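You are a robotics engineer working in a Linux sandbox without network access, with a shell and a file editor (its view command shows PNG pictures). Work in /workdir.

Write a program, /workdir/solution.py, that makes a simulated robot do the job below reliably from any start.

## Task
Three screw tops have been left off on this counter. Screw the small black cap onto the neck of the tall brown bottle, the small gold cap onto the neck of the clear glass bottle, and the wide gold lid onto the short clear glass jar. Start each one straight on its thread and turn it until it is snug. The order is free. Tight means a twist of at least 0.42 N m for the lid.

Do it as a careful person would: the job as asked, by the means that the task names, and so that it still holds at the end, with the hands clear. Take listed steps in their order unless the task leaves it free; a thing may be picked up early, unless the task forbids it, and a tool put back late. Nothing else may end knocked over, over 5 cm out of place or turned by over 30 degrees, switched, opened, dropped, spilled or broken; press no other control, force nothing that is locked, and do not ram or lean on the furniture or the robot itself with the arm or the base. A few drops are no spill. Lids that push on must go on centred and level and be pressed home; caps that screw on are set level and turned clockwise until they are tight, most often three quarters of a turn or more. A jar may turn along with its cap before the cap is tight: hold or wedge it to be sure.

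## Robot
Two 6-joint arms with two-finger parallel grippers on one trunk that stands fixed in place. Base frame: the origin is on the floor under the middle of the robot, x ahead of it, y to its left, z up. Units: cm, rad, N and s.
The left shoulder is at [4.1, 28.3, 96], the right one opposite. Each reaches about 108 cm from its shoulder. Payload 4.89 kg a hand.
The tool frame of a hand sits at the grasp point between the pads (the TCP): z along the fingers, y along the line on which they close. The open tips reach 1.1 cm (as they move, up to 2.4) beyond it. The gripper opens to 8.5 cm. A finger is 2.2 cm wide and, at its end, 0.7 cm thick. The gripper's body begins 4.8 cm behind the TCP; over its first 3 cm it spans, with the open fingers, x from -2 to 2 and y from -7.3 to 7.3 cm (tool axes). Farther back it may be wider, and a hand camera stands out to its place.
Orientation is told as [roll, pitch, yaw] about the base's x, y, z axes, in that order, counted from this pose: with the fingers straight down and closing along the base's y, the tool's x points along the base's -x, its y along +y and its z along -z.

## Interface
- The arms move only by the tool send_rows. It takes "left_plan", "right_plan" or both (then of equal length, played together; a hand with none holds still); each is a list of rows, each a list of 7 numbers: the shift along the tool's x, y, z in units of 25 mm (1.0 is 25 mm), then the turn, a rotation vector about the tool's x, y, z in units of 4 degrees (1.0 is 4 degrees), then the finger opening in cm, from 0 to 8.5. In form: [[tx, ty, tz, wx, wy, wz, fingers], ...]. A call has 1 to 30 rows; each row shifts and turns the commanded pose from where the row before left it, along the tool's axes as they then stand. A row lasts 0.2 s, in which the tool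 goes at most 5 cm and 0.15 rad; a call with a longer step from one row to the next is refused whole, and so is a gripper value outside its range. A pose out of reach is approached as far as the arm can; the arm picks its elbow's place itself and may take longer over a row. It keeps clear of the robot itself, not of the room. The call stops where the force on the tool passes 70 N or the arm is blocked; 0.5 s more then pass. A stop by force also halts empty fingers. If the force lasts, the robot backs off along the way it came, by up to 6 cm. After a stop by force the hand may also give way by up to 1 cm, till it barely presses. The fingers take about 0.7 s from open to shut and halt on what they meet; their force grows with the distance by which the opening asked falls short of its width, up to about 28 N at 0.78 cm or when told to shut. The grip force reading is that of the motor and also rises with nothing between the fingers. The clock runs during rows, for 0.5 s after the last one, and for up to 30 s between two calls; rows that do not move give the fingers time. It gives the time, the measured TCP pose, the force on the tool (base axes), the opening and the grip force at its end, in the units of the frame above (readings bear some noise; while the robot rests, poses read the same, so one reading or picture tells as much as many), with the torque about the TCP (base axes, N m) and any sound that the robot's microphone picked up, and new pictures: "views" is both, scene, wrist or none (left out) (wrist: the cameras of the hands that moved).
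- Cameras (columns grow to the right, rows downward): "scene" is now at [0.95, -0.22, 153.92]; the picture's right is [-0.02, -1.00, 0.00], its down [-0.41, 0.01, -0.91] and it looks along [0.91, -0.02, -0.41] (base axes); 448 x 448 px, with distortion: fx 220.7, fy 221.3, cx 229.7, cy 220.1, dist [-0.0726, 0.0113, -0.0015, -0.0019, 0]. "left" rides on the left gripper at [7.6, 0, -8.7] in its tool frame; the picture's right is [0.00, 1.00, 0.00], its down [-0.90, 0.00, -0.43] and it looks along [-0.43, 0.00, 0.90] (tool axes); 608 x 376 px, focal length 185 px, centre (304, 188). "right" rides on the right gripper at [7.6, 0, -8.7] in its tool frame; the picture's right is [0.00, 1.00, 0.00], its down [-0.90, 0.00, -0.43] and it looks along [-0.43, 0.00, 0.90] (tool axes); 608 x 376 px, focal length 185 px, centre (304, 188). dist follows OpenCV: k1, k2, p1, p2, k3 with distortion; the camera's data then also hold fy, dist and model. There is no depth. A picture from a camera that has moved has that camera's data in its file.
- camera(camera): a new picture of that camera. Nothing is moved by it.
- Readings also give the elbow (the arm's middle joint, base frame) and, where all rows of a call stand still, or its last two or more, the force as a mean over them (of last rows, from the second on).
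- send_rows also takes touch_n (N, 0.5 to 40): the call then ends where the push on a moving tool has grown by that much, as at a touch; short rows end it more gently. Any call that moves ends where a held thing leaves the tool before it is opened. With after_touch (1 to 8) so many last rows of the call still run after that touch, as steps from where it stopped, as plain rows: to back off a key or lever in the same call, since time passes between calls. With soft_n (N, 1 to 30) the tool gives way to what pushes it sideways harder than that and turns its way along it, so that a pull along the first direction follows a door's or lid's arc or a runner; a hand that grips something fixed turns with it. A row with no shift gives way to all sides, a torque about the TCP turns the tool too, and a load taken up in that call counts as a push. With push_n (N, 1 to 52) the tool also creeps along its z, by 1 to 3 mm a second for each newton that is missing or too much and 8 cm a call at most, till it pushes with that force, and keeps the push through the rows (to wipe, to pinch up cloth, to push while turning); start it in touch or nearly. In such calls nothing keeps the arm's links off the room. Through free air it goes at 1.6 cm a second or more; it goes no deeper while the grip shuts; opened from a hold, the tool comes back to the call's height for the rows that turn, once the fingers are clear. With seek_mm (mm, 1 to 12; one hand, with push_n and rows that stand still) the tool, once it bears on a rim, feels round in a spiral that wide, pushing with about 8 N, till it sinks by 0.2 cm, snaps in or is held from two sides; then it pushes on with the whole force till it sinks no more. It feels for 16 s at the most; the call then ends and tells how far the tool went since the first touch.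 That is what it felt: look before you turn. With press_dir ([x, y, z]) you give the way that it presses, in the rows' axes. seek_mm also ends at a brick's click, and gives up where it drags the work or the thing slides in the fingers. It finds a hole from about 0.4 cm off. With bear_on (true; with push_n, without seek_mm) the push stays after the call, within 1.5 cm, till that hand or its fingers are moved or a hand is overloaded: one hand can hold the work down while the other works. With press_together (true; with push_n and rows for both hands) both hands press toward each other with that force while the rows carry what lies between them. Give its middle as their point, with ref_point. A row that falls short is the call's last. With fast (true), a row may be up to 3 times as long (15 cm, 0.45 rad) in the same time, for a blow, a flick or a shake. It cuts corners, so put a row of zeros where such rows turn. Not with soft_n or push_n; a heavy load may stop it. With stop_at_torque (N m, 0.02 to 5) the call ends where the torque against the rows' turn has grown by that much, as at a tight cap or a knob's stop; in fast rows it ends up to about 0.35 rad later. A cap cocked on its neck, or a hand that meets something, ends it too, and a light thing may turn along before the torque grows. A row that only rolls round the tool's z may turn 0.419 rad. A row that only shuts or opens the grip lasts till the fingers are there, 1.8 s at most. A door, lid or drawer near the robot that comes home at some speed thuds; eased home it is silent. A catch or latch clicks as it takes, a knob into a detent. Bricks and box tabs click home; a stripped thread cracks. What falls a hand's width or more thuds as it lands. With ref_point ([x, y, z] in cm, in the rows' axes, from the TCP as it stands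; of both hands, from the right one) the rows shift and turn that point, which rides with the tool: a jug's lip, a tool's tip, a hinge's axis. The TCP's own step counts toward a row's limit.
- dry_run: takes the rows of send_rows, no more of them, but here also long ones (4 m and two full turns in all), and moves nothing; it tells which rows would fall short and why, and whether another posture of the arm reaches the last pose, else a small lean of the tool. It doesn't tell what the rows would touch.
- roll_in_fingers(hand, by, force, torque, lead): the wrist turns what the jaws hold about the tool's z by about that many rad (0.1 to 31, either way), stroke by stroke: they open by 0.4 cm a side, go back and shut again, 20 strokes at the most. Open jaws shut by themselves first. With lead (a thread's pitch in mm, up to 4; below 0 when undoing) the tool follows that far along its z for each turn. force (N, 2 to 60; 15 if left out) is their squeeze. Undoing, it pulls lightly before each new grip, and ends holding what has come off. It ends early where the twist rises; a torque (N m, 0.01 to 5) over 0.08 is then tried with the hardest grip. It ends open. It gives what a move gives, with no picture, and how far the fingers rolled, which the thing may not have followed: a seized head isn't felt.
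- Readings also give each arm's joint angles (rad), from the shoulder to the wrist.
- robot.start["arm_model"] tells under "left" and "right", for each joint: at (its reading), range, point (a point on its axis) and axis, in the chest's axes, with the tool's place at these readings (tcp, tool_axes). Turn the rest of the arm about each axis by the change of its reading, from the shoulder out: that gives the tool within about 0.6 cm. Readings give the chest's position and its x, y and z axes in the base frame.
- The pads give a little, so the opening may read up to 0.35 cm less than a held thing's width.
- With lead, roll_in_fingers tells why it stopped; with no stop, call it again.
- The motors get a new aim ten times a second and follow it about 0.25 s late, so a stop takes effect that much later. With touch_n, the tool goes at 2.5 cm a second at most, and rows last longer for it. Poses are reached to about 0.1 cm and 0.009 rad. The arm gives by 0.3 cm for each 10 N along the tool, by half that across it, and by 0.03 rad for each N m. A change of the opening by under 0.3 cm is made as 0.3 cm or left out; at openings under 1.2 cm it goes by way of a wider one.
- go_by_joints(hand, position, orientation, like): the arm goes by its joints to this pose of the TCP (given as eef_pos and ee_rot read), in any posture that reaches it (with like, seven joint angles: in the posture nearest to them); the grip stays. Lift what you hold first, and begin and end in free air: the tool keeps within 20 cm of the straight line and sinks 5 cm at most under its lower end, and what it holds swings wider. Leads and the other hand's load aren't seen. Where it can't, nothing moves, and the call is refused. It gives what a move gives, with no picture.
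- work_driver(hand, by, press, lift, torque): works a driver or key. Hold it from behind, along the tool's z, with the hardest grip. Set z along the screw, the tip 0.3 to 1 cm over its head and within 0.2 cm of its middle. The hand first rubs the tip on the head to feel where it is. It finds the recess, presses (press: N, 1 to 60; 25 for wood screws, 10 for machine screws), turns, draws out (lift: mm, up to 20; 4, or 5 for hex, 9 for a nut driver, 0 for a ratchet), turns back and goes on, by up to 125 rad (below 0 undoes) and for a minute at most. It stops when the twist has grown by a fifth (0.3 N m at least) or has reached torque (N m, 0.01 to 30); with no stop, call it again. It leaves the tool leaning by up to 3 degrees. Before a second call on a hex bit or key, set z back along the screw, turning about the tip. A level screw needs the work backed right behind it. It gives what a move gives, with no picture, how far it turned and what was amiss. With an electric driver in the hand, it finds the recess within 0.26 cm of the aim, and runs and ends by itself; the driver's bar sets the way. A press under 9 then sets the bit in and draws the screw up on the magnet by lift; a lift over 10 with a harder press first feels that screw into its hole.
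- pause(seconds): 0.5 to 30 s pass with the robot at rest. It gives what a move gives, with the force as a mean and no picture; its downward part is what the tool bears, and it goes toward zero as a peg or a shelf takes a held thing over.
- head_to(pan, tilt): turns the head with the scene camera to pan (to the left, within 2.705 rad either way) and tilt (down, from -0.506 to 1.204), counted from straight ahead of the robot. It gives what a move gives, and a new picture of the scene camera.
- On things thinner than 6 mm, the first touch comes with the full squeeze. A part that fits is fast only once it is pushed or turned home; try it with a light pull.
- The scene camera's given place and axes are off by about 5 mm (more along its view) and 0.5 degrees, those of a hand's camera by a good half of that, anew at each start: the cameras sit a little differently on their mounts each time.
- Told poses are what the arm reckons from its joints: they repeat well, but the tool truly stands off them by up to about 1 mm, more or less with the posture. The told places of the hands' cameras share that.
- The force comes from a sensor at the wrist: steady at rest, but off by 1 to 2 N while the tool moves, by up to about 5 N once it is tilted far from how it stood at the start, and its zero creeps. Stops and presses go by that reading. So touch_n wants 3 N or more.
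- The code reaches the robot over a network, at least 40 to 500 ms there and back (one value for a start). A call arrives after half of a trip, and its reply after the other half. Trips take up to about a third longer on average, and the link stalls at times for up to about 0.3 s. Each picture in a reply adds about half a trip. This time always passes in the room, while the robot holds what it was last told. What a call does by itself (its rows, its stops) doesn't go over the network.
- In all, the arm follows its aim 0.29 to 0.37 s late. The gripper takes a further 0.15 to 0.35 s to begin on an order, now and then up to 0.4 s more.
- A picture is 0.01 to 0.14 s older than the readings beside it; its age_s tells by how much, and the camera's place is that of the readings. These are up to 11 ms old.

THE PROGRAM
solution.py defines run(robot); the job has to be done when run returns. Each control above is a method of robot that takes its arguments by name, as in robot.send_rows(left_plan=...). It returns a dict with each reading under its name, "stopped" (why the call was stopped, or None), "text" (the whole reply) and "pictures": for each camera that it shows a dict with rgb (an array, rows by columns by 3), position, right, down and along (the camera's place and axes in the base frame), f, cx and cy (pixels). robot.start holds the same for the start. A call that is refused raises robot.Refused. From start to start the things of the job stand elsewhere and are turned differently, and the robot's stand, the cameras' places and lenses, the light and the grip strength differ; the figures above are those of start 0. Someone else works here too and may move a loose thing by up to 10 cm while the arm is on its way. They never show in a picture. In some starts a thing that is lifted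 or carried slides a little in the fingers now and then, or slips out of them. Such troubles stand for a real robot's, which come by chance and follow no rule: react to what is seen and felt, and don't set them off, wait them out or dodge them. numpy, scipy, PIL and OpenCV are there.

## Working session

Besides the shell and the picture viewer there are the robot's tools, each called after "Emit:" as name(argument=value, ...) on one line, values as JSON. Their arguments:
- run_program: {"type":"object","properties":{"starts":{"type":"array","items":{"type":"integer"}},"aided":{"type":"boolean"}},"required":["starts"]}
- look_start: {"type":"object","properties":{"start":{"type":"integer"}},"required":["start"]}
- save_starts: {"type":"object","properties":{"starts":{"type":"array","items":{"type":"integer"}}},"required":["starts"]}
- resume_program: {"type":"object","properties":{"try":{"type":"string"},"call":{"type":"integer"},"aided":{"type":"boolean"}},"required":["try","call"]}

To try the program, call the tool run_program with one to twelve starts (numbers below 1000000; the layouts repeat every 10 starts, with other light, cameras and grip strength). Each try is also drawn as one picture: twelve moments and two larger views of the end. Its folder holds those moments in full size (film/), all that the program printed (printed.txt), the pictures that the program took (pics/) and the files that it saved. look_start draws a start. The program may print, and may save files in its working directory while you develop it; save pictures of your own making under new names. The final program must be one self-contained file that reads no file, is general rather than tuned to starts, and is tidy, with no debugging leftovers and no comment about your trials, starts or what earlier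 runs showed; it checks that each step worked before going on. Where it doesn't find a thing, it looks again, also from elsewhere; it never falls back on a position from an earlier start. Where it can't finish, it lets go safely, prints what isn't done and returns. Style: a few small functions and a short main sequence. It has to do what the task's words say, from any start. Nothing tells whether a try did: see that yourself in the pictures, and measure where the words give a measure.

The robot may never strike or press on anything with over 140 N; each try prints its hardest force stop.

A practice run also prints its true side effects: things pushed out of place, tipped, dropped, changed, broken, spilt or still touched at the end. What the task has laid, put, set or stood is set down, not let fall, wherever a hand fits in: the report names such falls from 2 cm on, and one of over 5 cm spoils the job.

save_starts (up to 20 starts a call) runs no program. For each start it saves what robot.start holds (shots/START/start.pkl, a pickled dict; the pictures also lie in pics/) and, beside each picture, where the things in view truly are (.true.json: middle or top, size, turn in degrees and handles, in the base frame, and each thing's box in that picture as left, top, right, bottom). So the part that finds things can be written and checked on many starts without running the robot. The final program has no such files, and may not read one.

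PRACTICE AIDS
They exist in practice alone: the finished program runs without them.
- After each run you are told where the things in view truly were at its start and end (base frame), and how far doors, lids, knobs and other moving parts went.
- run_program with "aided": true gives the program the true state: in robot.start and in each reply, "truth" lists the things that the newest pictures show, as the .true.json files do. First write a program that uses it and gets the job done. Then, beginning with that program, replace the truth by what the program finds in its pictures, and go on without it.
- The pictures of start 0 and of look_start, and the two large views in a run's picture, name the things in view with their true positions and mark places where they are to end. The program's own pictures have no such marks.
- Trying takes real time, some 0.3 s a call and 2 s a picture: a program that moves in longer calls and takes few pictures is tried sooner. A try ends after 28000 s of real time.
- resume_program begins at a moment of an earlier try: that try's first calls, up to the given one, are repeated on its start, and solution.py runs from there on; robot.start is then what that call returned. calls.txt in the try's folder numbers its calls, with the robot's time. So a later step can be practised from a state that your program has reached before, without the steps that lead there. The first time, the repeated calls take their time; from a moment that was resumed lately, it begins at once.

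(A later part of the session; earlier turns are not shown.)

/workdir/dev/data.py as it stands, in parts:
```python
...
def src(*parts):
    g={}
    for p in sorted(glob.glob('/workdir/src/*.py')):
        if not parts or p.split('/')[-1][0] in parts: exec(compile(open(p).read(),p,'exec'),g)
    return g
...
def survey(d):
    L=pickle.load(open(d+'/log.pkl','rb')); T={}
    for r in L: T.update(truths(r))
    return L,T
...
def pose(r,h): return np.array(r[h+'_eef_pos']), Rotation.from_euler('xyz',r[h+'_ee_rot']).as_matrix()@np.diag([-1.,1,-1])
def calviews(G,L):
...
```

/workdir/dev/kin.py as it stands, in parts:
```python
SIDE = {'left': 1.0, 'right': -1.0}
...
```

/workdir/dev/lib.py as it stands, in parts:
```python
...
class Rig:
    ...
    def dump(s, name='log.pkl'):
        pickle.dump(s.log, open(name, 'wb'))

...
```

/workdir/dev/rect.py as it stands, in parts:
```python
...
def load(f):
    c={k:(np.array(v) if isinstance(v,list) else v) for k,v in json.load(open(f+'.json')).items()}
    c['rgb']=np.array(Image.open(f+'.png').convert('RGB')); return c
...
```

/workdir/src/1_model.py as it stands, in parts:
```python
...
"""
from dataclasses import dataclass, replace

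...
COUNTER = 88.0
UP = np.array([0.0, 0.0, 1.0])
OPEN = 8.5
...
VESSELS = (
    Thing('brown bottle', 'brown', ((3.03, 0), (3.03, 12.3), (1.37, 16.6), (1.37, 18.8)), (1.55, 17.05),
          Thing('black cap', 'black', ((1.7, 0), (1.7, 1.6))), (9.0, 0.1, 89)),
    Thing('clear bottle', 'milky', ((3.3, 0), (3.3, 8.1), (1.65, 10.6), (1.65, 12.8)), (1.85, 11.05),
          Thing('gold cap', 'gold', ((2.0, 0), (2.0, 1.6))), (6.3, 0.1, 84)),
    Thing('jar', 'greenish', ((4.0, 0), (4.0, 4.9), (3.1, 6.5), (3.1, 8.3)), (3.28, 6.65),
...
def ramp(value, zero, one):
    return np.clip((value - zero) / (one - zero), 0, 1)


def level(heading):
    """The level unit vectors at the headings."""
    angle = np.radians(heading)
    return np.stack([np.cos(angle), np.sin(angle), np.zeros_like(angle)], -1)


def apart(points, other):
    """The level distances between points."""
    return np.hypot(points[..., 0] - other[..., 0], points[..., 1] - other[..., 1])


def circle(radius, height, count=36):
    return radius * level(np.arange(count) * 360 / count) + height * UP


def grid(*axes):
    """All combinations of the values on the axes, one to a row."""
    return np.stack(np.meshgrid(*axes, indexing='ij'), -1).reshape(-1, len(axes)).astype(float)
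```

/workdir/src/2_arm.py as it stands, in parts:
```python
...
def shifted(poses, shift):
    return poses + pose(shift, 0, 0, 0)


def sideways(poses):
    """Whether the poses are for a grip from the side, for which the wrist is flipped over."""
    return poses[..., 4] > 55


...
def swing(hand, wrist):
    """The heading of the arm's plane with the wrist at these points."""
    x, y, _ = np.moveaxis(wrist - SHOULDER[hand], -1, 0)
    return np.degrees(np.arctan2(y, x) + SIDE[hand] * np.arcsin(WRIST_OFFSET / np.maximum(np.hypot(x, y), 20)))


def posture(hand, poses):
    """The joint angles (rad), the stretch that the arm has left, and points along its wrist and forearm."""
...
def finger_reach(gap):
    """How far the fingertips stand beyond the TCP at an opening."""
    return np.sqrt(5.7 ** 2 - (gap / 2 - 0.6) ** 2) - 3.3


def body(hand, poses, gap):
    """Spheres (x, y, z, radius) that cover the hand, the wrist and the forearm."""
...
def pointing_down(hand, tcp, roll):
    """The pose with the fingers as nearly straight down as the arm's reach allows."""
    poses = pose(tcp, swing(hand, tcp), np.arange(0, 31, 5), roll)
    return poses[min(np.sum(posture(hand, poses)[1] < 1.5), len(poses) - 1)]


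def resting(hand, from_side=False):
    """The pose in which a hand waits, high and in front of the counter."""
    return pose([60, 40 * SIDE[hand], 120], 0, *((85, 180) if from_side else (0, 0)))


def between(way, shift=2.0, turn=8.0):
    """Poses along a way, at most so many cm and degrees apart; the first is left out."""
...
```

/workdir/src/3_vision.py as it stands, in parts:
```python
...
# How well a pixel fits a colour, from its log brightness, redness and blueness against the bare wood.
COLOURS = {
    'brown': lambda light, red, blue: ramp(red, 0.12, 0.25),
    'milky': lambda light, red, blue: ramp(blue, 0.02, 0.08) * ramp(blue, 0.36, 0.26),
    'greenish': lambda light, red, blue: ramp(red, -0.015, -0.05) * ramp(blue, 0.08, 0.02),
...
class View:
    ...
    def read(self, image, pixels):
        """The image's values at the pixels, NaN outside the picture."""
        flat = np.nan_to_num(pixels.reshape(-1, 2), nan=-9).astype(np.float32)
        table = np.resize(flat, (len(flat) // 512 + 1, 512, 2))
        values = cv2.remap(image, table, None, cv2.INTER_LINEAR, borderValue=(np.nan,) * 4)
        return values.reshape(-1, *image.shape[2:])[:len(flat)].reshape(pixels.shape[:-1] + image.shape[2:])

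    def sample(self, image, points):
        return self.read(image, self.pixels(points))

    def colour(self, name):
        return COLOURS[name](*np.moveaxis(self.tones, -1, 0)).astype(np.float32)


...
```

```bash
cd /workdir && cat > src/4_plan.py <<'E'


# ---------------------------------------------------------------- planning

CELL = 1.5
STROKE = 60
OVER_ALL = 112.0
TOP_ROLLS = np.arange(-150, 151, 15.0)
HEADINGS = np.arange(-70, 71, 5.0)


@dataclass(frozen=True)
class Scene:
    """The feet of the job's things, the counter's front edge, the distance to all else, and the other arm."""
    feet: dict
    edge: float
    clutter: np.ndarray
    arm: np.ndarray = ()

    def without(self, *things):
        return replace(self, feet={thing: foot for thing, foot in self.feet.items() if thing not in things})

    def after(self, route):
        return replace(self, feet={**self.feet, route.thing: route.path[-1]})


@dataclass(frozen=True)
class Route:
    """A low carry by one hand; the angle is its heading on a vessel and its roll on a top."""
    hand: str
    thing: Thing
    angle: float
    path: np.ndarray
    cost: float

    @property
    def poses(self):
        return gripping(self.hand, self.thing, self.path, self.angle)


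def opening(thing):
    return OPEN if thing.top else min(OPEN, 2 * thing.radius + 2)


def gripping(hand, thing, feet, angle):
    """The poses in which a hand holds a thing: a vessel from the side, a top from above."""
    if thing.top:
        height, short, lean = thing.grip
        return pose(feet + height * UP - short * level(angle), angle, lean, 180)
    return pose(feet + (0.4 + finger_reach(2 * thing.radius)) * UP, swing(hand, feet), 0, angle)


def way_in(hand, thing, grip):
    """The way to a grip: a pose high above, one just short of it, and the grip."""
    if thing.top:
        near = shifted(grip, -(thing.radius + 3.5) * level(grip[3]))
        return [shifted(near, (OVER_ALL + 4 - near[2]) * UP - 3 * level(grip[3])), near, grip]
    return [*(pointing_down(hand, np.r_[grip[:2], z], grip[5]) for z in (OVER_ALL, grip[2] + 5)), grip]


def crowding(scene, spheres):
    """The cost of each set of spheres for its nearness to things; infinite if it touches a known one."""
    centres, radii = spheres[..., :3], spheres[..., 3]
    room = np.full(radii.shape, 20.0)
    for thing, foot in scene.feet.items():
        above = centres[..., 2] - COUNTER - thing.height - (0.7 if thing.top else 0)
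        room = np.minimum(room, np.hypot(np.maximum(apart(centres, foot) - thing.radius, 0), np.maximum(above, 0)))
    for other in scene.arm:
        room = np.minimum(room, np.linalg.norm(centres - other[:3], axis=-1) - other[3])
    room = (room - radii).min(-1)
    rough = ndimage.map_coordinates(scene.clutter, np.moveaxis(centres - MAP_CORNER, -1, 0), order=1, mode='nearest')
    return np.where(room > 0.2, 10 * np.exp(-room), np.inf) + 8 * np.exp(-np.maximum((rough - radii).min(-1), -1))


def strain(scene, hand, poses, gap):
    """The cost of each pose for reach and for room; infinite if the arm cannot take it."""
    joints, stretch, _ = posture(hand, poses)
    twist = np.abs(np.abs(joints[..., 5]) - np.pi / 2)
    fine = (stretch > 0.3) & (twist < 1.0) & (sideways(poses) | (np.abs(poses[..., 5]) < ROLL_LIMIT))
    cost = np.full(fine.shape, np.inf)
    if fine.any():
        cost[fine] = crowding(scene, body(hand, poses[fine], gap)) + 4 * np.exp(-stretch[fine] / 1.5) + twist[fine] ** 2
    return cost


def footprint(thing, feet):
    return np.concatenate([feet + UP, np.full(feet.shape[:-1] + (1,), thing.radius)], -1)[..., None, :]


def cheapest_paths(cost, start, entry):
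    """Path costs and predecessors on layers of a grid, from one cell that is entered at a cost per layer."""
    index = np.arange(cost.size).reshape(cost.shape)
    links = [(np.full(len(entry), cost.size), index[:, start[0], start[1]], entry + 1e-6)]
    for here, there, length in ((np.s_[:, 1:], np.s_[:, :-1], 1), (np.s_[:, :, 1:], np.s_[:, :, :-1], 1),
                                (np.s_[:, 1:, 1:], np.s_[:, :-1, :-1], 1.41), (np.s_[:, 1:, :-1], np.s_[:, :-1, 1:], 1.41)):
        links.append((index[here], index[there], length * CELL * 0.1 * (1 + cost[here] + cost[there])))
    heads, tails, weights = (np.concatenate([np.ravel(part) for part in parts]) for parts in zip(*links))
    graph = sparse.csr_matrix((weights, (heads, tails)), shape=(cost.size + 1,) * 2)
    return sparse.csgraph.dijkstra(graph, False, cost.size, return_predecessors=True)


def find_route(scene, hand, thing, goal_cost, angles=None):
    """The cheapest carry of a thing to a spot, with goal_cost(feet, angles) added; None if there is none."""
    start, scene = scene.feet[thing], scene.without(thing)

    def access(foot, angle):
        way = way_in(hand, thing, gripping(hand, thing, foot, angle))
        return strain(scene, hand, between(way, 3), opening(thing)).max()

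    angles = np.array(angles or (HEADINGS if thing.top else TOP_ROLLS))
    entry = np.array([access(start, angle) for angle in angles])
    angles, entry = angles[entry < 40], entry[entry < 40]
    if not len(angles):
        return None
    steps = CELL * np.arange(-70, 71)
    xs = start[0] + steps[(start[0] + steps > scene.edge + 2) & (start[0] + steps < 108) | (steps == 0)]
    ys = start[1] + steps[(np.abs(start[1] + steps) < 50) | (steps == 0)]
    feet = grid(xs, ys, [COUNTER])
    ground = crowding(scene, footprint(thing, feet)) + 2 * np.exp(scene.edge + max(thing.radius, 4) + 0.5 - feet[:, 0])
    cost = ground + strain(scene, hand, gripping(hand, thing, feet, angles[:, None]), 2 * thing.radius)
    total, before = cheapest_paths(cost.reshape(-1, len(xs), len(ys)), (np.sum(xs < start[0]), np.sum(ys < start[1])), entry)
    ends = np.flatnonzero(total[:-1] < 60)
    layer, cell = np.divmod(ends, len(feet))
    total = total[ends] + ground[cell] + goal_cost(feet[cell], angles[layer])
    ranked = [(total[i] + access(feet[cell[i]], angles[layer[i]]), i) for i in np.argsort(total)[:60]]
    best, choice = min(ranked, default=(np.inf, None))
    if best > 80:
        return None
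    nodes = [ends[choice]]
    while before[nodes[0]] != cost.size:
        nodes.insert(0, before[nodes[0]])
    path = feet[np.array(nodes) % len(feet)]
    path[1:-1] = (path[:-2] + path[1:-1] + path[2:]) / 3
    return Route(hand, thing, angles[layer[choice]], path, best)


def screwing(hand, vessel, feet, heading, rise, turn=0):
    """The poses of the screwing hand on a top, with its camera turned away from the holding hand."""
    tcp = feet + (vessel.height - 0.7 + finger_reach(2 * vessel.top.radius) + rise) * UP
    facing = swing(hand, feet)
    return pose(tcp, facing, 0, (facing - heading) % 360 - 180 + turn)


def work_cost(scene, hand, vessel, feet, headings):
    """How hard it is for a hand to screw on the top with the vessel held at each foot and heading."""
    poses = [screwing(hand, vessel, feet, headings, *place) for place in ((4, 0), (0, -STROKE / 2), (0, STROKE / 2))]
    return strain(scene.without(vessel, vessel.top), hand, np.array(poses), opening(vessel.top)).max(0)


def plan_fetch(scene, route):
    """The cost and the way of the screwing hand from its rest over the held vessel to the top's grip."""
    hand, vessel = OTHER[route.hand], route.thing
    above = screwing(hand, vessel, route.path[-1], route.angle, 4)
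    scene = replace(scene.after(route), arm=body(route.hand, route.poses[-1], 2 * vessel.radius))
    high = pointing_down(hand, np.r_[above[:2], max(OVER_ALL, above[2])], above[5])
    options = []
    for roll in TOP_ROLLS:
        _, near, grip = way_in(hand, vessel.top, gripping(hand, vessel.top, scene.feet[vessel.top], roll))
        for z in {above[2], high[2], high[2] + 4}:
            over, raised = (pointing_down(hand, np.r_[place[:2], z], place[5]) for place in (above, grip))
            way = [resting(hand), high, over, raised, near, grip]
            steps = between(way, 3)
            cost = strain(scene.without(vessel.top), hand, steps, opening(vessel.top)).max()
            options.append((cost + 0.01 * len(steps) + 0.1 * (z - above[2]), way))
    return min(options, key=lambda option: option[0])


def plan_aside(scene, thing, route):
    """The cheapest carry that takes a thing out of a route's way, and its top into the screwing hand's reach."""
    screwer, vessel = OTHER[route.hand], route.thing
    holder = body(route.hand, np.r_[between(way_in(route.hand, vessel, route.poses[0]), 3), route.poses], OPEN)
    worker = body(screwer, screwing(screwer, vessel, route.path[-1], route.angle, 0), OPEN)
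    swept = np.vstack([*holder, worker, footprint(vessel, route.path)[:, 0]])
    swept = swept[(swept[:, 2] - swept[:, 3] < COUNTER + thing.height + 2) | (thing is vessel.top)]

    def goal_cost(feet, _):
        spots, which = np.unique(feet, axis=0, return_inverse=True)
        room = (apart(spots[:, None], swept) - swept[:, 3]).min(1) - thing.radius
        cost = 20 * np.exp(-room)
        if thing is vessel.top:
            cost += strain(scene.without(thing), screwer, gripping(screwer, thing, spots[:, None], TOP_ROLLS[::2]), OPEN).min(1)
        return cost[which]

    return cheapest(find_route(scene, hand, thing, goal_cost) for hand in SIDE)


def cheapest(plans):
    return min(filter(None, plans), key=lambda plan: plan.cost, default=None)


@dataclass(frozen=True)
class Job:
    """The carries that clear the way, and the vessel's own route to where its top is screwed on."""
    clearing: list
    route: Route
    cost: float


def plan_job(scene, vessel, holder, aside):
    """A job on a vessel with this hand holding it and these things carried aside first, or None."""
    free = scene.without(*aside)
    route = find_route(free, holder, vessel, lambda *ends: work_cost(free, OTHER[holder], vessel, *ends))
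    if not route:
        return None
    clearing, cost = [], route.cost
    for thing in aside:
        clearing.append(plan_aside(scene, thing, route))
        if not clearing[-1]:
            return None
        scene = scene.after(clearing[-1])
        cost += clearing[-1].cost + (8 if thing.top else 2)
    if vessel.top in scene.feet:
        cost += plan_fetch(scene, route)[0]
    return Job(clearing, route, cost) if cost < 120 else None


def choose_job(scene, vessels):
    """The easiest job on any of the vessels; other things are carried aside only where it takes that."""
    best = None
    for count, enough in ((0, 15), (1, 30), (2, 120)):
        best = cheapest([best] + [
            plan_job(scene, vessel, holder, aside) for vessel in vessels for holder in SIDE
            for aside in combinations(scene.without(vessel).feet, count) if count < 2 or vessel.top in aside])
        if best and best.cost < enough:
            break
    return best


def plan_return(scene, hand, vessel, home, headings=None):
    """A route that brings a vessel back to its place, or None."""
    route = find_route(scene, hand, vessel, lambda feet, _: np.where(apart(feet, home) < 3.5, 10 * apart(feet, home), np.inf), headings)
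    if route and apart(route.path[-1], home) < CELL:
        return replace(route, path=np.vstack([route.path[:-1] if len(route.path) > 1 else route.path, home]))
    return route
E
sed -i 's/^from dataclasses import dataclass, replace/from dataclasses import dataclass, replace\nfrom itertools import combinations/' src/1_model.py
python - <<'E'
import re
s=open('/workdir/src/3_vision.py').read()
s+='''

MAP_CORNER = np.array([60.0, -70.0, COUNTER])
MAP_SHAPE = (60, 141, 34)


def map_counter(views, feet):
    """The counter's front edge, and the distance in 1 cm cells to whatever else stands on it.

    A cell is free if some view shows bare wood behind it.
    """
    cells = MAP_CORNER + grid(*map(np.arange, MAP_SHAPE)).reshape(MAP_SHAPE + (3,))
    wood = np.array([np.nan_to_num(view.sample(view.colour('wood'), cells[:, :, :16])) for view in views]).max(0)
    bare = np.sort([np.nan_to_num(view.sample(view.colour('wood'), cells[:, 30:110, 0])) for view in views], 0)[len(views) // 2]
    edge = MAP_CORNER[0] + np.argmin(np.cumsum(np.median(bare, 1)[:35] - 0.6)) + 0.5
    solid = (wood < 0.5) & (cells[:, :, :16, 0] > edge + 3)
    for thing, foot in feet.items():
        solid &= (apart(cells[:, :, :1], foot) > thing.radius + 2) | (np.arange(16) > thing.height + 4)
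    parts, _ = ndimage.label(ndimage.binary_opening(solid, np.ones((2, 2, 2))))
    solid = np.isin(parts, parts[:, :, :3]) & (parts > 0)
    heights = (solid * np.arange(16)).max(2)
    heights[heights == 15] = MAP_SHAPE[2] - 10
    return edge, ndimage.distance_transform_edt(np.arange(MAP_SHAPE[2]) >= heights[:, :, None]) - 0.5
'''
s=s.replace("COLOURS = {\n","COLOURS = {\n    'wood': lambda light, red, blue: ramp(abs(red), 0.12, 0.07) * ramp(abs(blue), 0.16, 0.09) * ramp(light, -1.2, -0.8),\n")
open('/workdir/src/3_vision.py','w').write(s)
E
cd dev && cat > scenes.py <<'E'
from data import *
G=src('1','2','3','4'); globals().update(G)
from PIL import Image
THINGS=[*VESSELS,*(v.top for v in VESSELS)]
out={};ims=[]
for d in sorted(glob.glob('../runs/009*')):
    L,T=survey(d); V,M=calviews(G,L)
    feet={t:np.r_[T[t.name][:2],88.] for t in THINGS}
    t0=time.time(); edge,cl=map_counter(V,feet); print(d[-2:],edge,time.time()-t0)
    out[int(d[-1])]=({t.name:f for t,f in feet.items()},edge,cl)
    h=(cl<0).sum(2)
    im=cv2.applyColorMap(np.uint8(np.minimum(h,15)*17),cv2.COLORMAP_JET)[::-1,::-1,::-1]
    ims.append(cv2.resize(im,None,fx=4,fy=4,interpolation=0))
pickle.dump(out,open('scenes.pkl','wb'))
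Image.fromarray(np.hstack([np.vstack(ims[:5]),np.vstack(ims[5:])])).save('m.png')
E
python scenes.py
```

```text
20 73.5 0.0932159423828125
21 72.5 0.0671396255493164
22 72.5 0.06603622436523438
23 73.5 0.06911373138427734
24 68.5 0.06710982322692871
25 73.5 0.0696558952331543
26 77.5 0.06800365447998047
27 68.5 0.06672048568725586
28 73.5 0.06682062149047852
29 73.5 0.06466960906982422
```

View /workdir/dev/m.png

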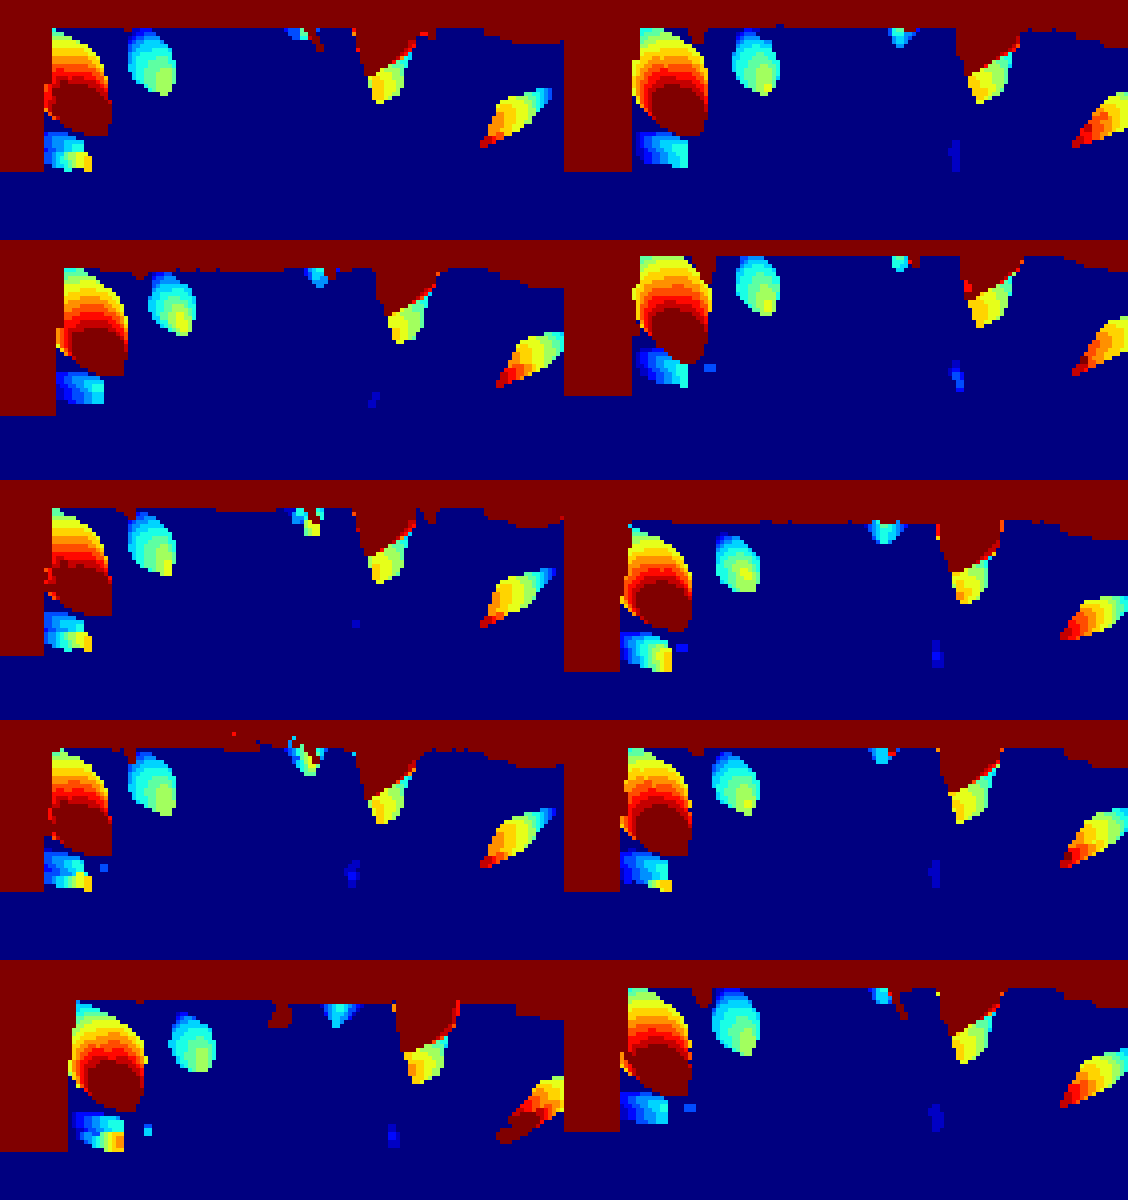

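```bash
cd /workdir && python - <<'E'
s=open('/workdir/src/3_vision.py').read()
s=s.replace('''    parts, _ = ndimage.label(ndimage.binary_opening(solid, np.ones((2, 2, 2))))
    solid = np.isin(parts, parts[:, :, :3]) & (parts > 0)
''','''    parts, _ = ndimage.label(solid)
    bulky = parts * ndimage.binary_opening(solid, np.ones((2, 2, 2)))
    solid &= np.isin(parts, parts[:, :, 0]) & np.isin(parts, bulky[:, :, 4:])
''')
open('/workdir/src/3_vision.py','w').write(s)
E
cd dev && python scenes.py >/dev/null && cat > plans.py <<'E'
from data import *
G=src('1','2','3','4'); globals().update(G)
THINGS=[*VESSELS,*(v.top for v in VESSELS)]
S=pickle.load(open('scenes.pkl','rb'))
def rs(r): return f"{r.hand[0]} {r.thing.name} a={r.angle:.0f} {r.path[0][:2].round(0)}->{r.path[-1][:2].round(0)} n={len(r.path)} c={r.cost:.1f}"
def simulate(scene,verbose=True):
    homes={v:scene.feet[v] for v in VESSELS}; todo=list(VESSELS); worst=0; moves=0
    while todo:
        t0=time.time(); job=choose_job(scene,todo)
        if not job:
            if verbose: print('   NO JOB',[v.name for v in todo])
            return None
        for r in job.clearing: scene=scene.after(r); moves+=1
        c,way=plan_fetch(scene,job.route)
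        v=job.route.thing; scene=scene.after(job.route).without(v.top); todo.remove(v)
        back=plan_return(scene,job.route.hand,v,homes[v],[job.route.angle])
        if back: scene=scene.after(back)
        worst=max(worst,job.cost)
        if verbose: print(f'   {job.cost:.1f} [{time.time()-t0:.0f}s]',rs(job.route),f'fetch {c:.1f} roll {way[-1][5]:.0f} z {way[2][2]:.0f} wr {way[2][5]:.0f}','' if back else 'NOBACK',''.join('\n        first '+rs(r) for r in job.clearing))
    for _ in range(3):
        for v in VESSELS:
            if apart(scene.feet[v],homes[v])>3.5:
                r=cheapest(plan_return(scene,h,v,homes[v]) for h in SIDE)
                if r:
                    scene=scene.after(r)
                    if verbose: print('   return',rs(r))
    if any(apart(scene.feet[v],homes[v])>3.5 for v in VESSELS):
        if verbose: print('   NOT HOME')
        return None
    return worst,moves
if __name__=='__main__':
    for k in map(int,sys.argv[1]):
        f,edge,cl=S[k]; print('layout',k)
        simulate(Scene({t:f[t.name] for t in THINGS},edge,cl))
E
(python plans.py 01234 > a.txt 2>&1 &  python plans.py 56789 > b.txt 2>&1; wait); cat a.txt b.txt
```

```text
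layout 0
   3.0 [2s] l clear bottle a=-35 [ 82. -15.]->[ 81. -13.] n=2 c=1.1 fetch 1.9 roll -135 z 106 wr -134  
   32.1 [13s] r brown bottle a=40 [95. 10.]->[80. 10.] n=11 c=14.8 fetch 3.9 roll 135 z 112 wr 126  
        first r gold lid a=105 [81.  3.]->[88. -6.] n=7 c=11.4
   11.7 [1s] l jar a=-25 [84. 29.]->[80.  1.] n=20 c=7.5 fetch 4.2 roll -90 z 101 wr -134  
layout 1
   2.1 [2s] l clear bottle a=-35 [ 83. -18.]->[ 82. -16.] n=2 c=0.8 fetch 1.3 roll -150 z 106 wr -136  
   14.3 [9s] r brown bottle a=25 [92. 12.]->[77.  3.] n=12 c=7.9 fetch 1.6 roll 135 z 112 wr 136  
        first r gold lid a=60 [81. -2.]->[82. -6.] n=4 c=2.8
   8.3 [1s] l jar a=-20 [79. 26.]->[78.  6.] n=15 c=6.9 fetch 1.4 roll -120 z 101 wr -135  
layout 2
   2.1 [2s] l clear bottle a=-35 [ 81. -13.]->[ 81. -13.] n=1 c=0.5 fetch 1.6 roll -135 z 106 wr -133  
   36.8 [12s] l jar a=-20 [86. 28.]->[75. 10.] n=13 c=27.0 fetch 3.3 roll -75 z 101 wr -132  
        first l black cap a=-105 [82. 18.]->[88. 10.] n=6 c=4.5
   23.0 [3s] r brown bottle a=30 [97.  2.]->[79.  9.] n=15 c=5.1 fetch 7.1 roll 120 z 112 wr 135  
        first r clear bottle a=5 [ 81. -13.]->[ 88. -34.] n=15 c=2.8
   return r clear bottle a=5 [ 88. -34.]->[ 81. -13.] n=15 c=2.7
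layout 3
   2.1 [1s] l clear bottle a=-35 [ 80. -11.]->[ 80. -11.] n=1 c=0.9 fetch 1.2 roll -150 z 106 wr -132  
   41.0 [14s] r brown bottle a=35 [102.   0.]->[81. 15.] n=19 c=15.6 fetch 2.5 roll -150 z 112 wr 135  
        first r clear bottle a=0 [ 80. -11.]->[ 92. -38.] n=20 c=4.4
        first l black cap a=-150 [82. 18.]->[88. 27.] n=8 c=8.4
   15.9 [4s] l jar a=-25 [78. 30.]->[80. -2.] n=22 c=6.9 fetch 1.6 roll -90 z 101 wr -136  
        first r gold lid a=30 [81.  3.]->[ 87. -15.] n=13 c=5.4
   return r clear bottle a=0 [ 92. -38.]->[ 80. -11.] n=20 c=4.3
layout 4
   9.2 [2s] l clear bottle a=-35 [ 86. -21.]->[ 77. -16.] n=8 c=8.3 fetch 0.9 roll -150 z 106 wr -135  
   9.9 [1s] r brown bottle a=35 [72. 18.]->[73. 18.] n=2 c=3.4 fetch 6.5 roll -135 z 112 wr 136  
   22.6 [2s] l jar a=-15 [83. 20.]->[74. 11.] n=7 c=6.7 fetch 1.5 roll -150 z 101 wr -136  
        first r brown bottle a=25 [72. 18.]->[91.  7.] n=16 c=6.4
   return r brown bottle a=30 [91.  7.]->[72. 18.] n=16 c=12.0
layout 5
   16.7 [11s] l jar a=-20 [86. 19.]->[78.  5.] n=10 c=6.8 fetch 1.5 roll -105 z 101 wr -136  
        first l black cap a=-75 [82.  8.]->[85.  0.] n=6 c=6.4
   20.5 [6s] r brown bottle a=30 [99.  3.]->[80.  9.] n=14 c=11.5 fetch 9.0 roll -150 z 112 wr 135  
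   49.6 [3s] r clear bottle a=20 [ 79. -42.]->[76. -5.] n=28 c=36.7 fetch 1.8 roll 135 z 106 wr 135  
        first r gold cap a=60 [ 82. -33.]->[80.  4.] n=26 c=9.2
layout 6
   3.1 [1s] l clear bottle a=-40 [ 82. -22.]->[ 84. -22.] n=2 c=1.6 fetch 1.6 roll -150 z 106 wr -135  
   40.4 [6s] r brown bottle a=35 [ 97. -14.]->[83. 16.] n=21 c=14.5 fetch 2.7 roll 60 z 112 wr 136  
        first r clear bottle a=0 [ 82. -22.]->[ 93. -42.] n=15 c=3.5
        first l black cap a=-30 [87.  8.]->[84. 26.] n=13 c=9.8
   18.2 [2s] l jar a=-25 [94. 18.]->[82. -1.] n=15 c=9.4 fetch 1.5 roll -150 z 101 wr -136  
        first r gold lid a=0 [86. -7.]->[ 88. -25.] n=13 c=5.2
   return r clear bottle a=0 [ 93. -42.]->[ 82. -22.] n=15 c=4.7
layout 7
   2.3 [2s] l clear bottle a=-35 [ 80. -14.]->[ 80. -16.] n=2 c=1.3 fetch 1.0 roll -135 z 106 wr -135  
   14.9 [10s] r brown bottle a=25 [88.  9.]->[75.  3.] n=10 c=5.0 fetch 2.0 roll 60 z 112 wr 135  
        first r gold lid a=90 [76. -2.]->[85. -5.] n=7 c=5.9
   9.0 [1s] l jar a=-20 [82. 22.]->[74. 10.] n=9 c=6.0 fetch 3.0 roll 90 z 101 wr -131  
layout 8
   2.4 [1s] l clear bottle a=-35 [ 83. -15.]->[ 82. -16.] n=2 c=1.1 fetch 1.3 roll -150 z 106 wr -136  
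   25.0 [7s] l jar a=-20 [84. 25.]->[78.  7.] n=13 c=12.1 fetch 4.0 roll -105 z 101 wr -135  
        first l black cap a=-60 [82. 13.]->[86.  4.] n=7 c=6.9
   27.8 [2s] r brown bottle a=30 [96. -9.]->[79.  9.] n=19 c=8.6 fetch 8.0 roll 150 z 112 wr 135  
        first r clear bottle a=0 [ 83. -15.]->[ 89. -39.] n=17 c=3.2
   return r clear bottle a=0 [ 89. -39.]->[ 83. -15.] n=17 c=3.0
layout 9
   14.3 [15s] l clear bottle a=-35 [91. -7.]->[ 82. -15.] n=7 c=2.0 fetch 1.2 roll -90 z 106 wr -135  
        first r gold lid a=0 [81. -2.]->[ 88. -22.] n=14 c=9.0
   19.9 [9s] r brown bottle a=25 [97.  8.]->[77.  3.] n=14 c=18.3 fetch 1.6 roll 135 z 112 wr 136  
   8.0 [1s] l jar a=-25 [84. 24.]->[80. -1.] n=18 c=5.6 fetch 2.4 roll -90 z 112 wr -135  
```

```bash
cd /workdir/dev && cat > draw.py <<'E'
import plans
from plans import *
from PIL import Image
K=4
def px(p): return (int((60-p[1])*K),int((112-p[0])*K))
def draw(scene,r,way=None):
    h=(scene.clutter<0).sum(2)
    g=np.uint8(255-np.minimum(h,12)*14)[52::-1,130:10:-1]
    im=np.dstack([cv2.resize(g,None,fx=K,fy=K,interpolation=0)]*3); im=np.vstack([im,np.full((6*K,im.shape[1],3),255,np.uint8)]).copy()
    cv2.line(im,px((scene.edge,60)),px((scene.edge,-60)),(0,0,0))
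    for t,f in scene.feet.items(): cv2.circle(im,px(f),int(t.radius*K),{'b':(150,70,0),'c':(100,150,255),'j':(0,170,0),'g':(220,180,0)}[t.name[0]] if t.name!='black cap' else (0,0,0),-1)
    for p,c in ((r.poses[0],(255,0,0)),(r.poses[-1],(200,0,200))):
        for s in body(r.hand,p,opening(r.thing))[:(13 if r.thing.top else 8)]: cv2.circle(im,px(s),int(s[3]*K),c,1)
    for f in r.path: cv2.circle(im,px(f),1,(255,0,0),-1)
    cv2.circle(im,px(r.path[-1]),int(r.thing.radius*K),(200,0,200),2)
    if way is not None:
        for s in body(OTHER[r.hand],way[-1],opening(r.thing.top))[[0,2,4,6,13,15]]: cv2.circle(im,px(s),int(s[3]*K),(0,150,150),1)
    cv2.putText(im,rs(r),(2,12),0,.4,(0,0,200))
    return im
def run(scene):
    ims=[]; homes={v:scene.feet[v] for v in VESSELS}; todo=list(VESSELS)
    while todo:
        job=choose_job(scene,todo)
        if not job: ims.append(draw(scene,Route('left',todo[0],0.,scene.feet[todo[0]][None],999))); break
        for r in job.clearing: ims.append(draw(scene,r)); scene=scene.after(r)
        c,way=plan_fetch(scene,job.route); ims.append(draw(scene,job.route,way))
        v=job.route.thing; scene=scene.after(job.route).without(v.top); todo.remove(v)
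        back=plan_return(scene,job.route.hand,v,homes[v],[job.route.angle])
        if back: scene=scene.after(back)
    return ims
def sheet(ims):
    while len(ims)%3: ims.append(ims[0]*0)
    Image.fromarray(np.vstack([np.hstack(ims[i:i+3]) for i in range(0,len(ims),3)])).save('m.png')
if __name__=='__main__':
    ims=[]
    for k in map(int,sys.argv[1]):
        f,edge,cl=S[k]; ims+=run(Scene({t:f[t.name] for t in THINGS},edge,cl))
    sheet(ims)
E
python draw.py 0259
```

```text
(no output)
```

View /workdir/dev/m.png

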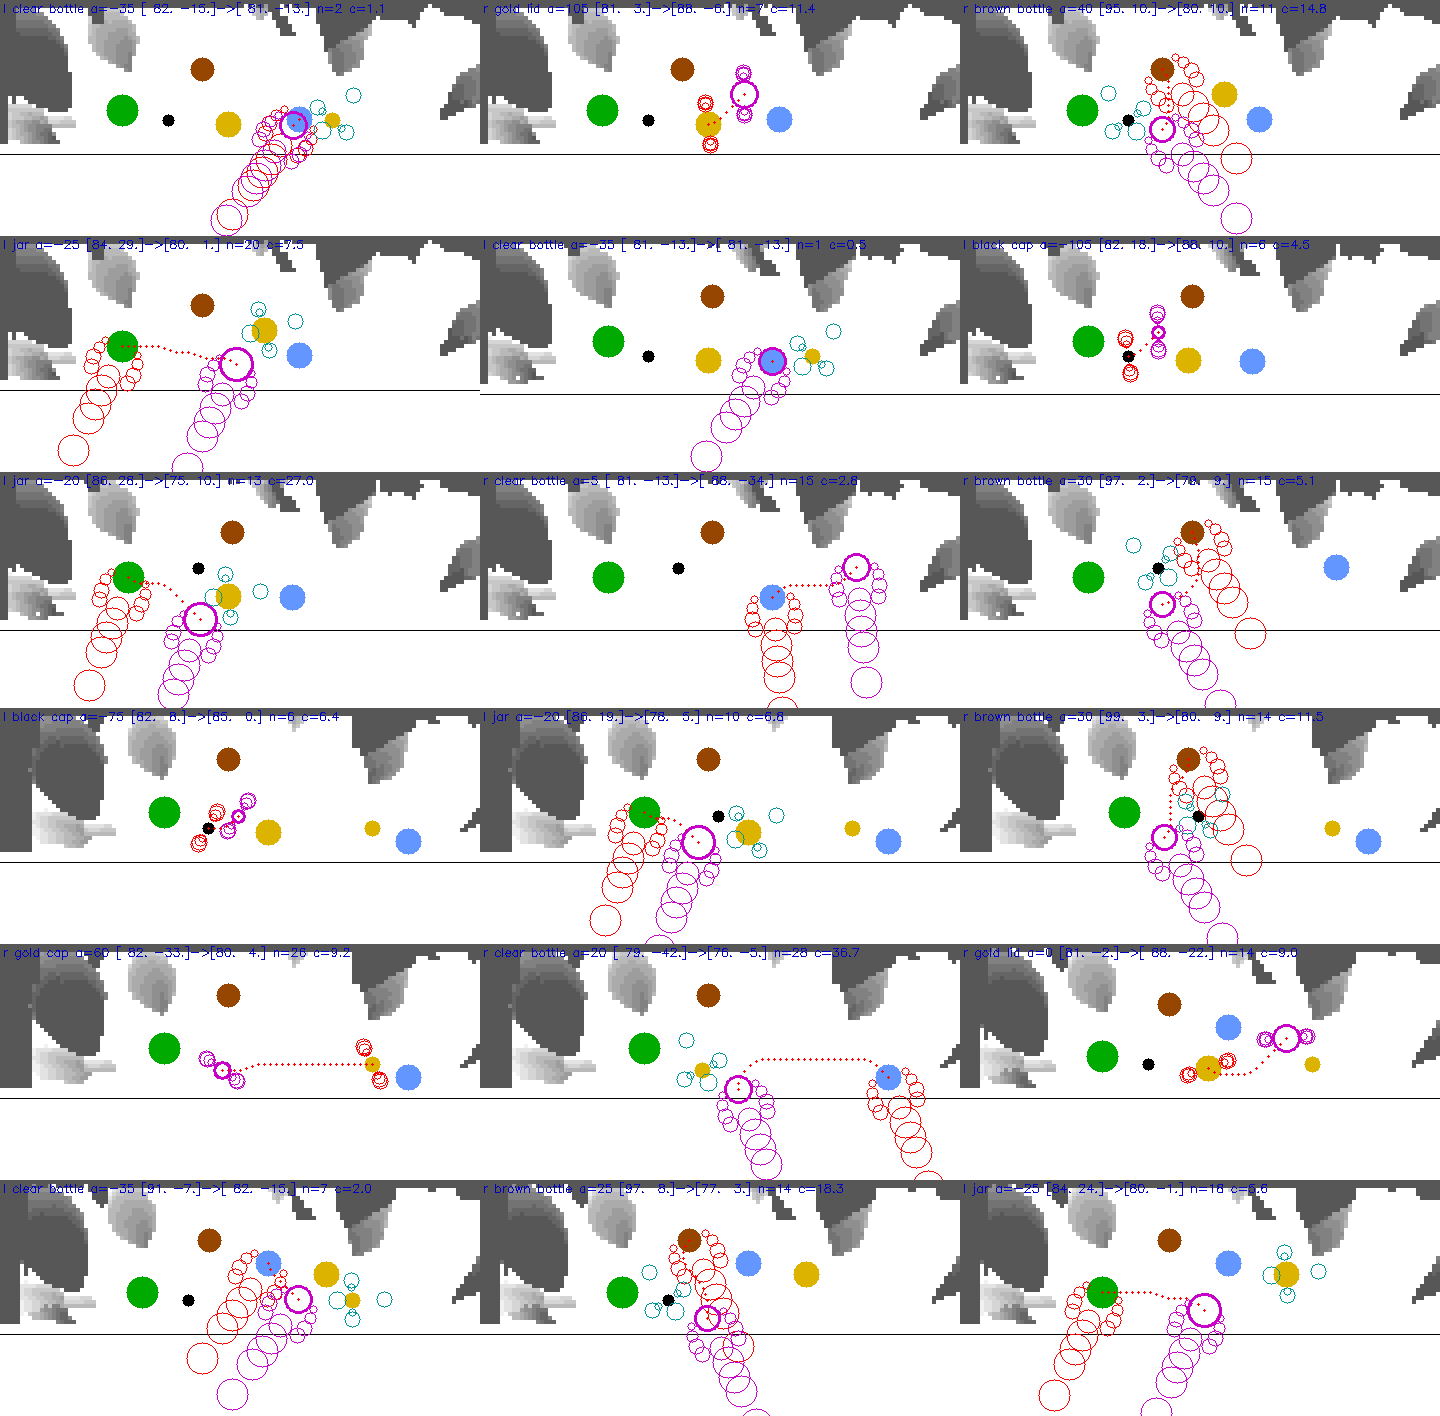

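```bash
cd /workdir && python - <<'E'
s=open('src/4_plan.py').read()
def rep(a,b):
    global s
    assert s.count(a)==1,(s.count(a),a)
    s=s.replace(a,b)
rep('''    """A low carry by one hand; the angle is its heading on a vessel and its roll on a top."""''','''    """A low carry by one hand; the angles are its headings on a vessel and its rolls on a top."""''')
rep('''    angle: float
    path: np.ndarray
''','''    path: np.ndarray
    angles: np.ndarray
''')
rep("self.path, self.angle)","self.path, self.angles)")
rep('''def cheapest_paths(cost, start, entry):
    """Path costs and predecessors on layers of a grid, from one cell that is entered at a cost per layer."""
    index = np.arange(cost.size).reshape(cost.shape)
    links = [(np.full(len(entry), cost.size), index[:, start[0], start[1]], entry + 1e-6)]
    for here, there, length in ((np.s_[:, 1:], np.s_[:, :-1], 1), (np.s_[:, :, 1:], np.s_[:, :, :-1], 1),
                                (np.s_[:, 1:, 1:], np.s_[:, :-1, :-1], 1.41), (np.s_[:, 1:, :-1], np.s_[:, :-1, 1:], 1.41)):
        links.append((index[here], index[there], length * CELL * 0.1 * (1 + cost[here] + cost[there])))
''','''def cheapest_paths(cost, start, entry, turning):
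    """Path costs and predecessors on a grid of angle, x and y, from a spot entered at a cost per angle."""
    index = np.arange(cost.size).reshape(cost.shape)
    links = [(np.full(len(entry), cost.size), index[:, start[0], start[1]], entry + 1e-6)]
    moves = [(np.s_[:, 1:], np.s_[:, :-1], 1), (np.s_[:, :, 1:], np.s_[:, :, :-1], 1),
             (np.s_[:, 1:, 1:], np.s_[:, :-1, :-1], 1.41), (np.s_[:, 1:, :-1], np.s_[:, :-1, 1:], 1.41)]
    for here, there, length in moves + turning * [(np.s_[1:], np.s_[:-1], 3)]:
        links.append((index[here], index[there], length * CELL * 0.1 * (1 + cost[here] + cost[there])))
''')
rep("goal_cost, angles=None):","goal_cost, turning=False):")
rep('''    angles = np.array(angles or (HEADINGS if thing.top else TOP_ROLLS))
    entry = np.array([access(start, angle) for angle in angles])
    angles, entry = angles[entry < 40], entry[entry < 40]
''','''    angles = HEADINGS if thing.top else TOP_ROLLS
    entry = np.array([access(start, angle) for angle in angles])
    useful = ndimage.maximum_filter1d(entry < 40, 9 if turning else 1)
    angles, entry = angles[useful], entry[useful]
''')
rep('''2 * np.exp(scene.edge + max(thing.radius, 4) + 0.5 - feet[:, 0])''','''2 * np.exp(1.5 * (scene.edge + thing.radius + 1.5 - feet[:, 0]))''')
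rep('''    total, before = cheapest_paths(cost.reshape(-1, len(xs), len(ys)), (np.sum(xs < start[0]), np.sum(ys < start[1])), entry)
''','''    first = np.sum(xs < start[0]), np.sum(ys < start[1])
    total, before = cheapest_paths(cost.reshape(-1, len(xs), len(ys)), first, entry, turning)
''')
rep('''    path = feet[np.array(nodes) % len(feet)]
    path[1:-1] = (path[:-2] + path[1:-1] + path[2:]) / 3
    return Route(hand, thing, angles[layer[choice]], path, best)
''','''    layer, cell = np.divmod(nodes, len(feet))
    path = np.c_[feet[cell], angles[layer]]
    path[1:-1] = (path[:-2] + path[1:-1] + path[2:]) / 3
    return Route(hand, thing, path[:, :3], path[:, 3], best)
''')
rep("route.path[-1], route.angle, 4)","route.path[-1], route.angles[-1], 4)")
rep("route.path[-1], route.angle, 0)","route.path[-1], route.angles[-1], 0)")
rep("vessel, *ends))","vessel, *ends), True)")
rep("home, headings=None):","home):")
rep(", np.inf), headings)",", np.inf))")
rep("return replace(route, path=np.vstack([route.path[:-1] if len(route.path) > 1 else route.path, home]))","route.path[-1] = home")
rep("((0, 15), (1, 30), (2, 120))","((0, 12), (1, 22), (2, 40), (3, 120))")
rep(" if count < 2 or vessel.top in aside])","])")
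open('src/4_plan.py','w').write(s)
s=open('dev/plans.py').read()
rep("a={r.angle:.0f}","a={r.angles[0]:.0f}/{r.angles[-1]:.0f}")
rep('''scene=scene.after(job.route).without(v.top); todo.remove(v)
        back=plan_return(scene,job.route.hand,v,homes[v],[job.route.angle])
        if back: scene=scene.after(back)
''','''scene=scene.without(v.top); todo.remove(v); back=1
''')
open('dev/plans.py','w').write(s)
s=open('dev/draw.py').read()
rep('''scene=scene.after(job.route).without(v.top); todo.remove(v)
        back=plan_return(scene,job.route.hand,v,homes[v],[job.route.angle])
        if back: scene=scene.after(back)
''','''scene=scene.without(v.top); todo.remove(v)
''')
rep("Route('left',todo[0],0.,scene.feet[todo[0]][None],999)","Route('left',todo[0],scene.feet[todo[0]][None],np.zeros(1),999)")
open('dev/draw.py','w').write(s)
E
cd dev; export OMP_NUM_THREADS=1 OPENBLAS_NUM_THREADS=1; (python plans.py 01234 > a.txt 2>&1 &  python plans.py 56789 > b.txt 2>&1; wait); cat a.txt b.txt
```

```text
layout 0
   2.9 [2s] l clear bottle a=-35/-35 [ 82. -15.]->[ 81. -13.] n=2 c=1.0 fetch 1.9 roll -135 z 106 wr -134  
   18.3 [7s] r brown bottle a=15/30 [95. 10.]->[80. 10.] n=14 c=8.6 fetch 3.9 roll 135 z 112 wr 136  
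        first r gold lid a=75/75 [81.  3.]->[82. -3.] n=5 c=3.8
   18.6 [2s] l jar a=-15/-20 [84. 29.]->[78.  5.] n=18 c=16.0 fetch 2.6 roll -135 z 101 wr -136  
layout 1
   2.1 [2s] l clear bottle a=-35/-35 [ 83. -18.]->[ 82. -16.] n=2 c=0.8 fetch 1.3 roll -150 z 106 wr -136  
   19.0 [10s] r brown bottle a=25/30 [92. 12.]->[77.  6.] n=13 c=7.5 fetch 6.7 roll 75 z 112 wr 133  
        first r gold lid a=60/60 [81. -2.]->[82. -6.] n=4 c=2.8
   9.5 [1s] l jar a=-20/-25 [79. 26.]->[79.  4.] n=17 c=8.0 fetch 1.5 roll -120 z 101 wr -132  
layout 2
   2.1 [2s] l clear bottle a=-35/-35 [ 81. -13.]->[ 81. -13.] n=1 c=0.5 fetch 1.6 roll -135 z 106 wr -133  
   20.5 [7s] r brown bottle a=20/30 [97.  2.]->[79.  9.] n=15 c=10.6 fetch 2.7 roll 150 z 112 wr 135  
        first l gold lid a=15/15 [81.  3.]->[90. 15.] n=9 c=5.2
   NO JOB ['jar']
layout 3
   2.0 [2s] l clear bottle a=-35/-35 [ 80. -11.]->[ 80. -11.] n=1 c=0.8 fetch 1.2 roll -150 z 106 wr -132  
   30.5 [26s] r brown bottle a=25/30 [102.   0.]->[79.  9.] n=17 c=9.4 fetch 3.7 roll 135 z 112 wr 136  
        first r clear bottle a=5/5 [ 80. -11.]->[ 88. -36.] n=18 c=3.4
        first r gold lid a=90/90 [81.  3.]->[ 82. -16.] n=14 c=4.0
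   9.7 [1s] l jar a=-15/-25 [78. 30.]->[81. -2.] n=25 c=7.8 fetch 1.9 roll -150 z 101 wr -136  
   return r clear bottle a=5/5 [ 88. -36.]->[ 80. -11.] n=18 c=3.4
layout 4
   5.3 [2s] l clear bottle a=-30/-40 [ 86. -21.]->[ 80. -22.] n=7 c=4.4 fetch 0.9 roll -120 z 106 wr -135  
   10.4 [1s] r brown bottle a=35/35 [72. 18.]->[73. 18.] n=2 c=4.0 fetch 6.5 roll -135 z 112 wr 136  
   21.1 [2s] l jar a=-10/-20 [83. 20.]->[76.  5.] n=13 c=4.6 fetch 1.4 roll -120 z 101 wr -135  
        first r brown bottle a=25/25 [72. 18.]->[93.  7.] n=18 c=7.1
   return r brown bottle a=25/25 [93.  7.]->[72. 18.] n=18 c=17.8
layout 5
   24.3 [56s] l jar a=-20/-25 [86. 19.]->[80.  4.] n=12 c=7.5 fetch 1.7 roll -75 z 101 wr -132  
        first l black cap a=-75/-75 [82.  8.]->[85. -1.] n=7 c=13.1
   14.4 [9s] l brown bottle a=-10/-35 [99.  3.]->[ 80. -17.] n=21 c=11.1 fetch 3.4 roll -105 z 112 wr -136  
   NO JOB ['clear bottle']
layout 6
   3.1 [1s] l clear bottle a=-40/-40 [ 82. -22.]->[ 84. -22.] n=2 c=1.5 fetch 1.6 roll -150 z 106 wr -135  
   37.4 [10s] r brown bottle a=25/35 [ 97. -14.]->[83. 16.] n=27 c=13.7 fetch 2.7 roll 60 z 112 wr 136  
        first r clear bottle a=0/0 [ 82. -22.]->[ 91. -42.] n=15 c=3.2
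        first l black cap a=-30/-30 [87.  8.]->[84. 26.] n=13 c=7.8
   18.2 [2s] l jar a=-15/-30 [94. 18.]->[84. -7.] n=21 c=7.5 fetch 2.7 roll -30 z 112 wr -135  
        first r gold lid a=0/0 [86. -7.]->[ 90. -26.] n=14 c=6.0
   return r clear bottle a=0/0 [ 91. -42.]->[ 82. -22.] n=15 c=5.0
layout 7
   2.3 [2s] l clear bottle a=-35/-35 [ 80. -14.]->[ 80. -16.] n=2 c=1.3 fetch 1.0 roll -135 z 106 wr -135  
   14.5 [13s] r brown bottle a=15/25 [88.  9.]->[75.  3.] n=12 c=4.4 fetch 2.0 roll 60 z 112 wr 135  
        first r gold lid a=90/90 [76. -2.]->[85. -5.] n=7 c=6.1
   7.7 [1s] l jar a=-15/-25 [82. 22.]->[76.  1.] n=17 c=5.4 fetch 2.3 roll -90 z 101 wr -132  
layout 8
   2.4 [2s] l clear bottle a=-35/-35 [ 83. -15.]->[ 82. -16.] n=2 c=1.1 fetch 1.3 roll -150 z 106 wr -136  
   33.5 [27s] l jar a=-20/-20 [84. 25.]->[78.  7.] n=13 c=22.3 fetch 2.7 roll -120 z 101 wr -135  
        first l black cap a=-60/-60 [82. 13.]->[88.  6.] n=6 c=6.6
   23.7 [7s] r brown bottle a=30/30 [96. -9.]->[79.  9.] n=17 c=6.4 fetch 6.1 roll 150 z 112 wr 135  
        first r clear bottle a=0/0 [ 83. -15.]->[ 89. -39.] n=17 c=3.2
   return r clear bottle a=0/0 [ 89. -39.]->[ 83. -15.] n=17 c=3.0
layout 9
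   11.8 [19s] l clear bottle a=-30/-30 [91. -7.]->[81. -9.] n=8 c=1.9 fetch 1.5 roll -120 z 106 wr -135  
        first r gold lid a=0/0 [81. -2.]->[ 87. -20.] n=13 c=6.5
   18.5 [12s] l jar a=-20/-25 [84. 24.]->[81. -1.] n=19 c=5.6 fetch 2.7 roll -150 z 112 wr -135  
        first l black cap a=-60/-60 [82. 13.]->[ 78. -11.] n=17 c=8.2
   12.8 [6s] r brown bottle a=15/30 [97.  8.]->[79.  9.] n=16 c=8.0 fetch 4.8 roll 90 z 112 wr 135  
```

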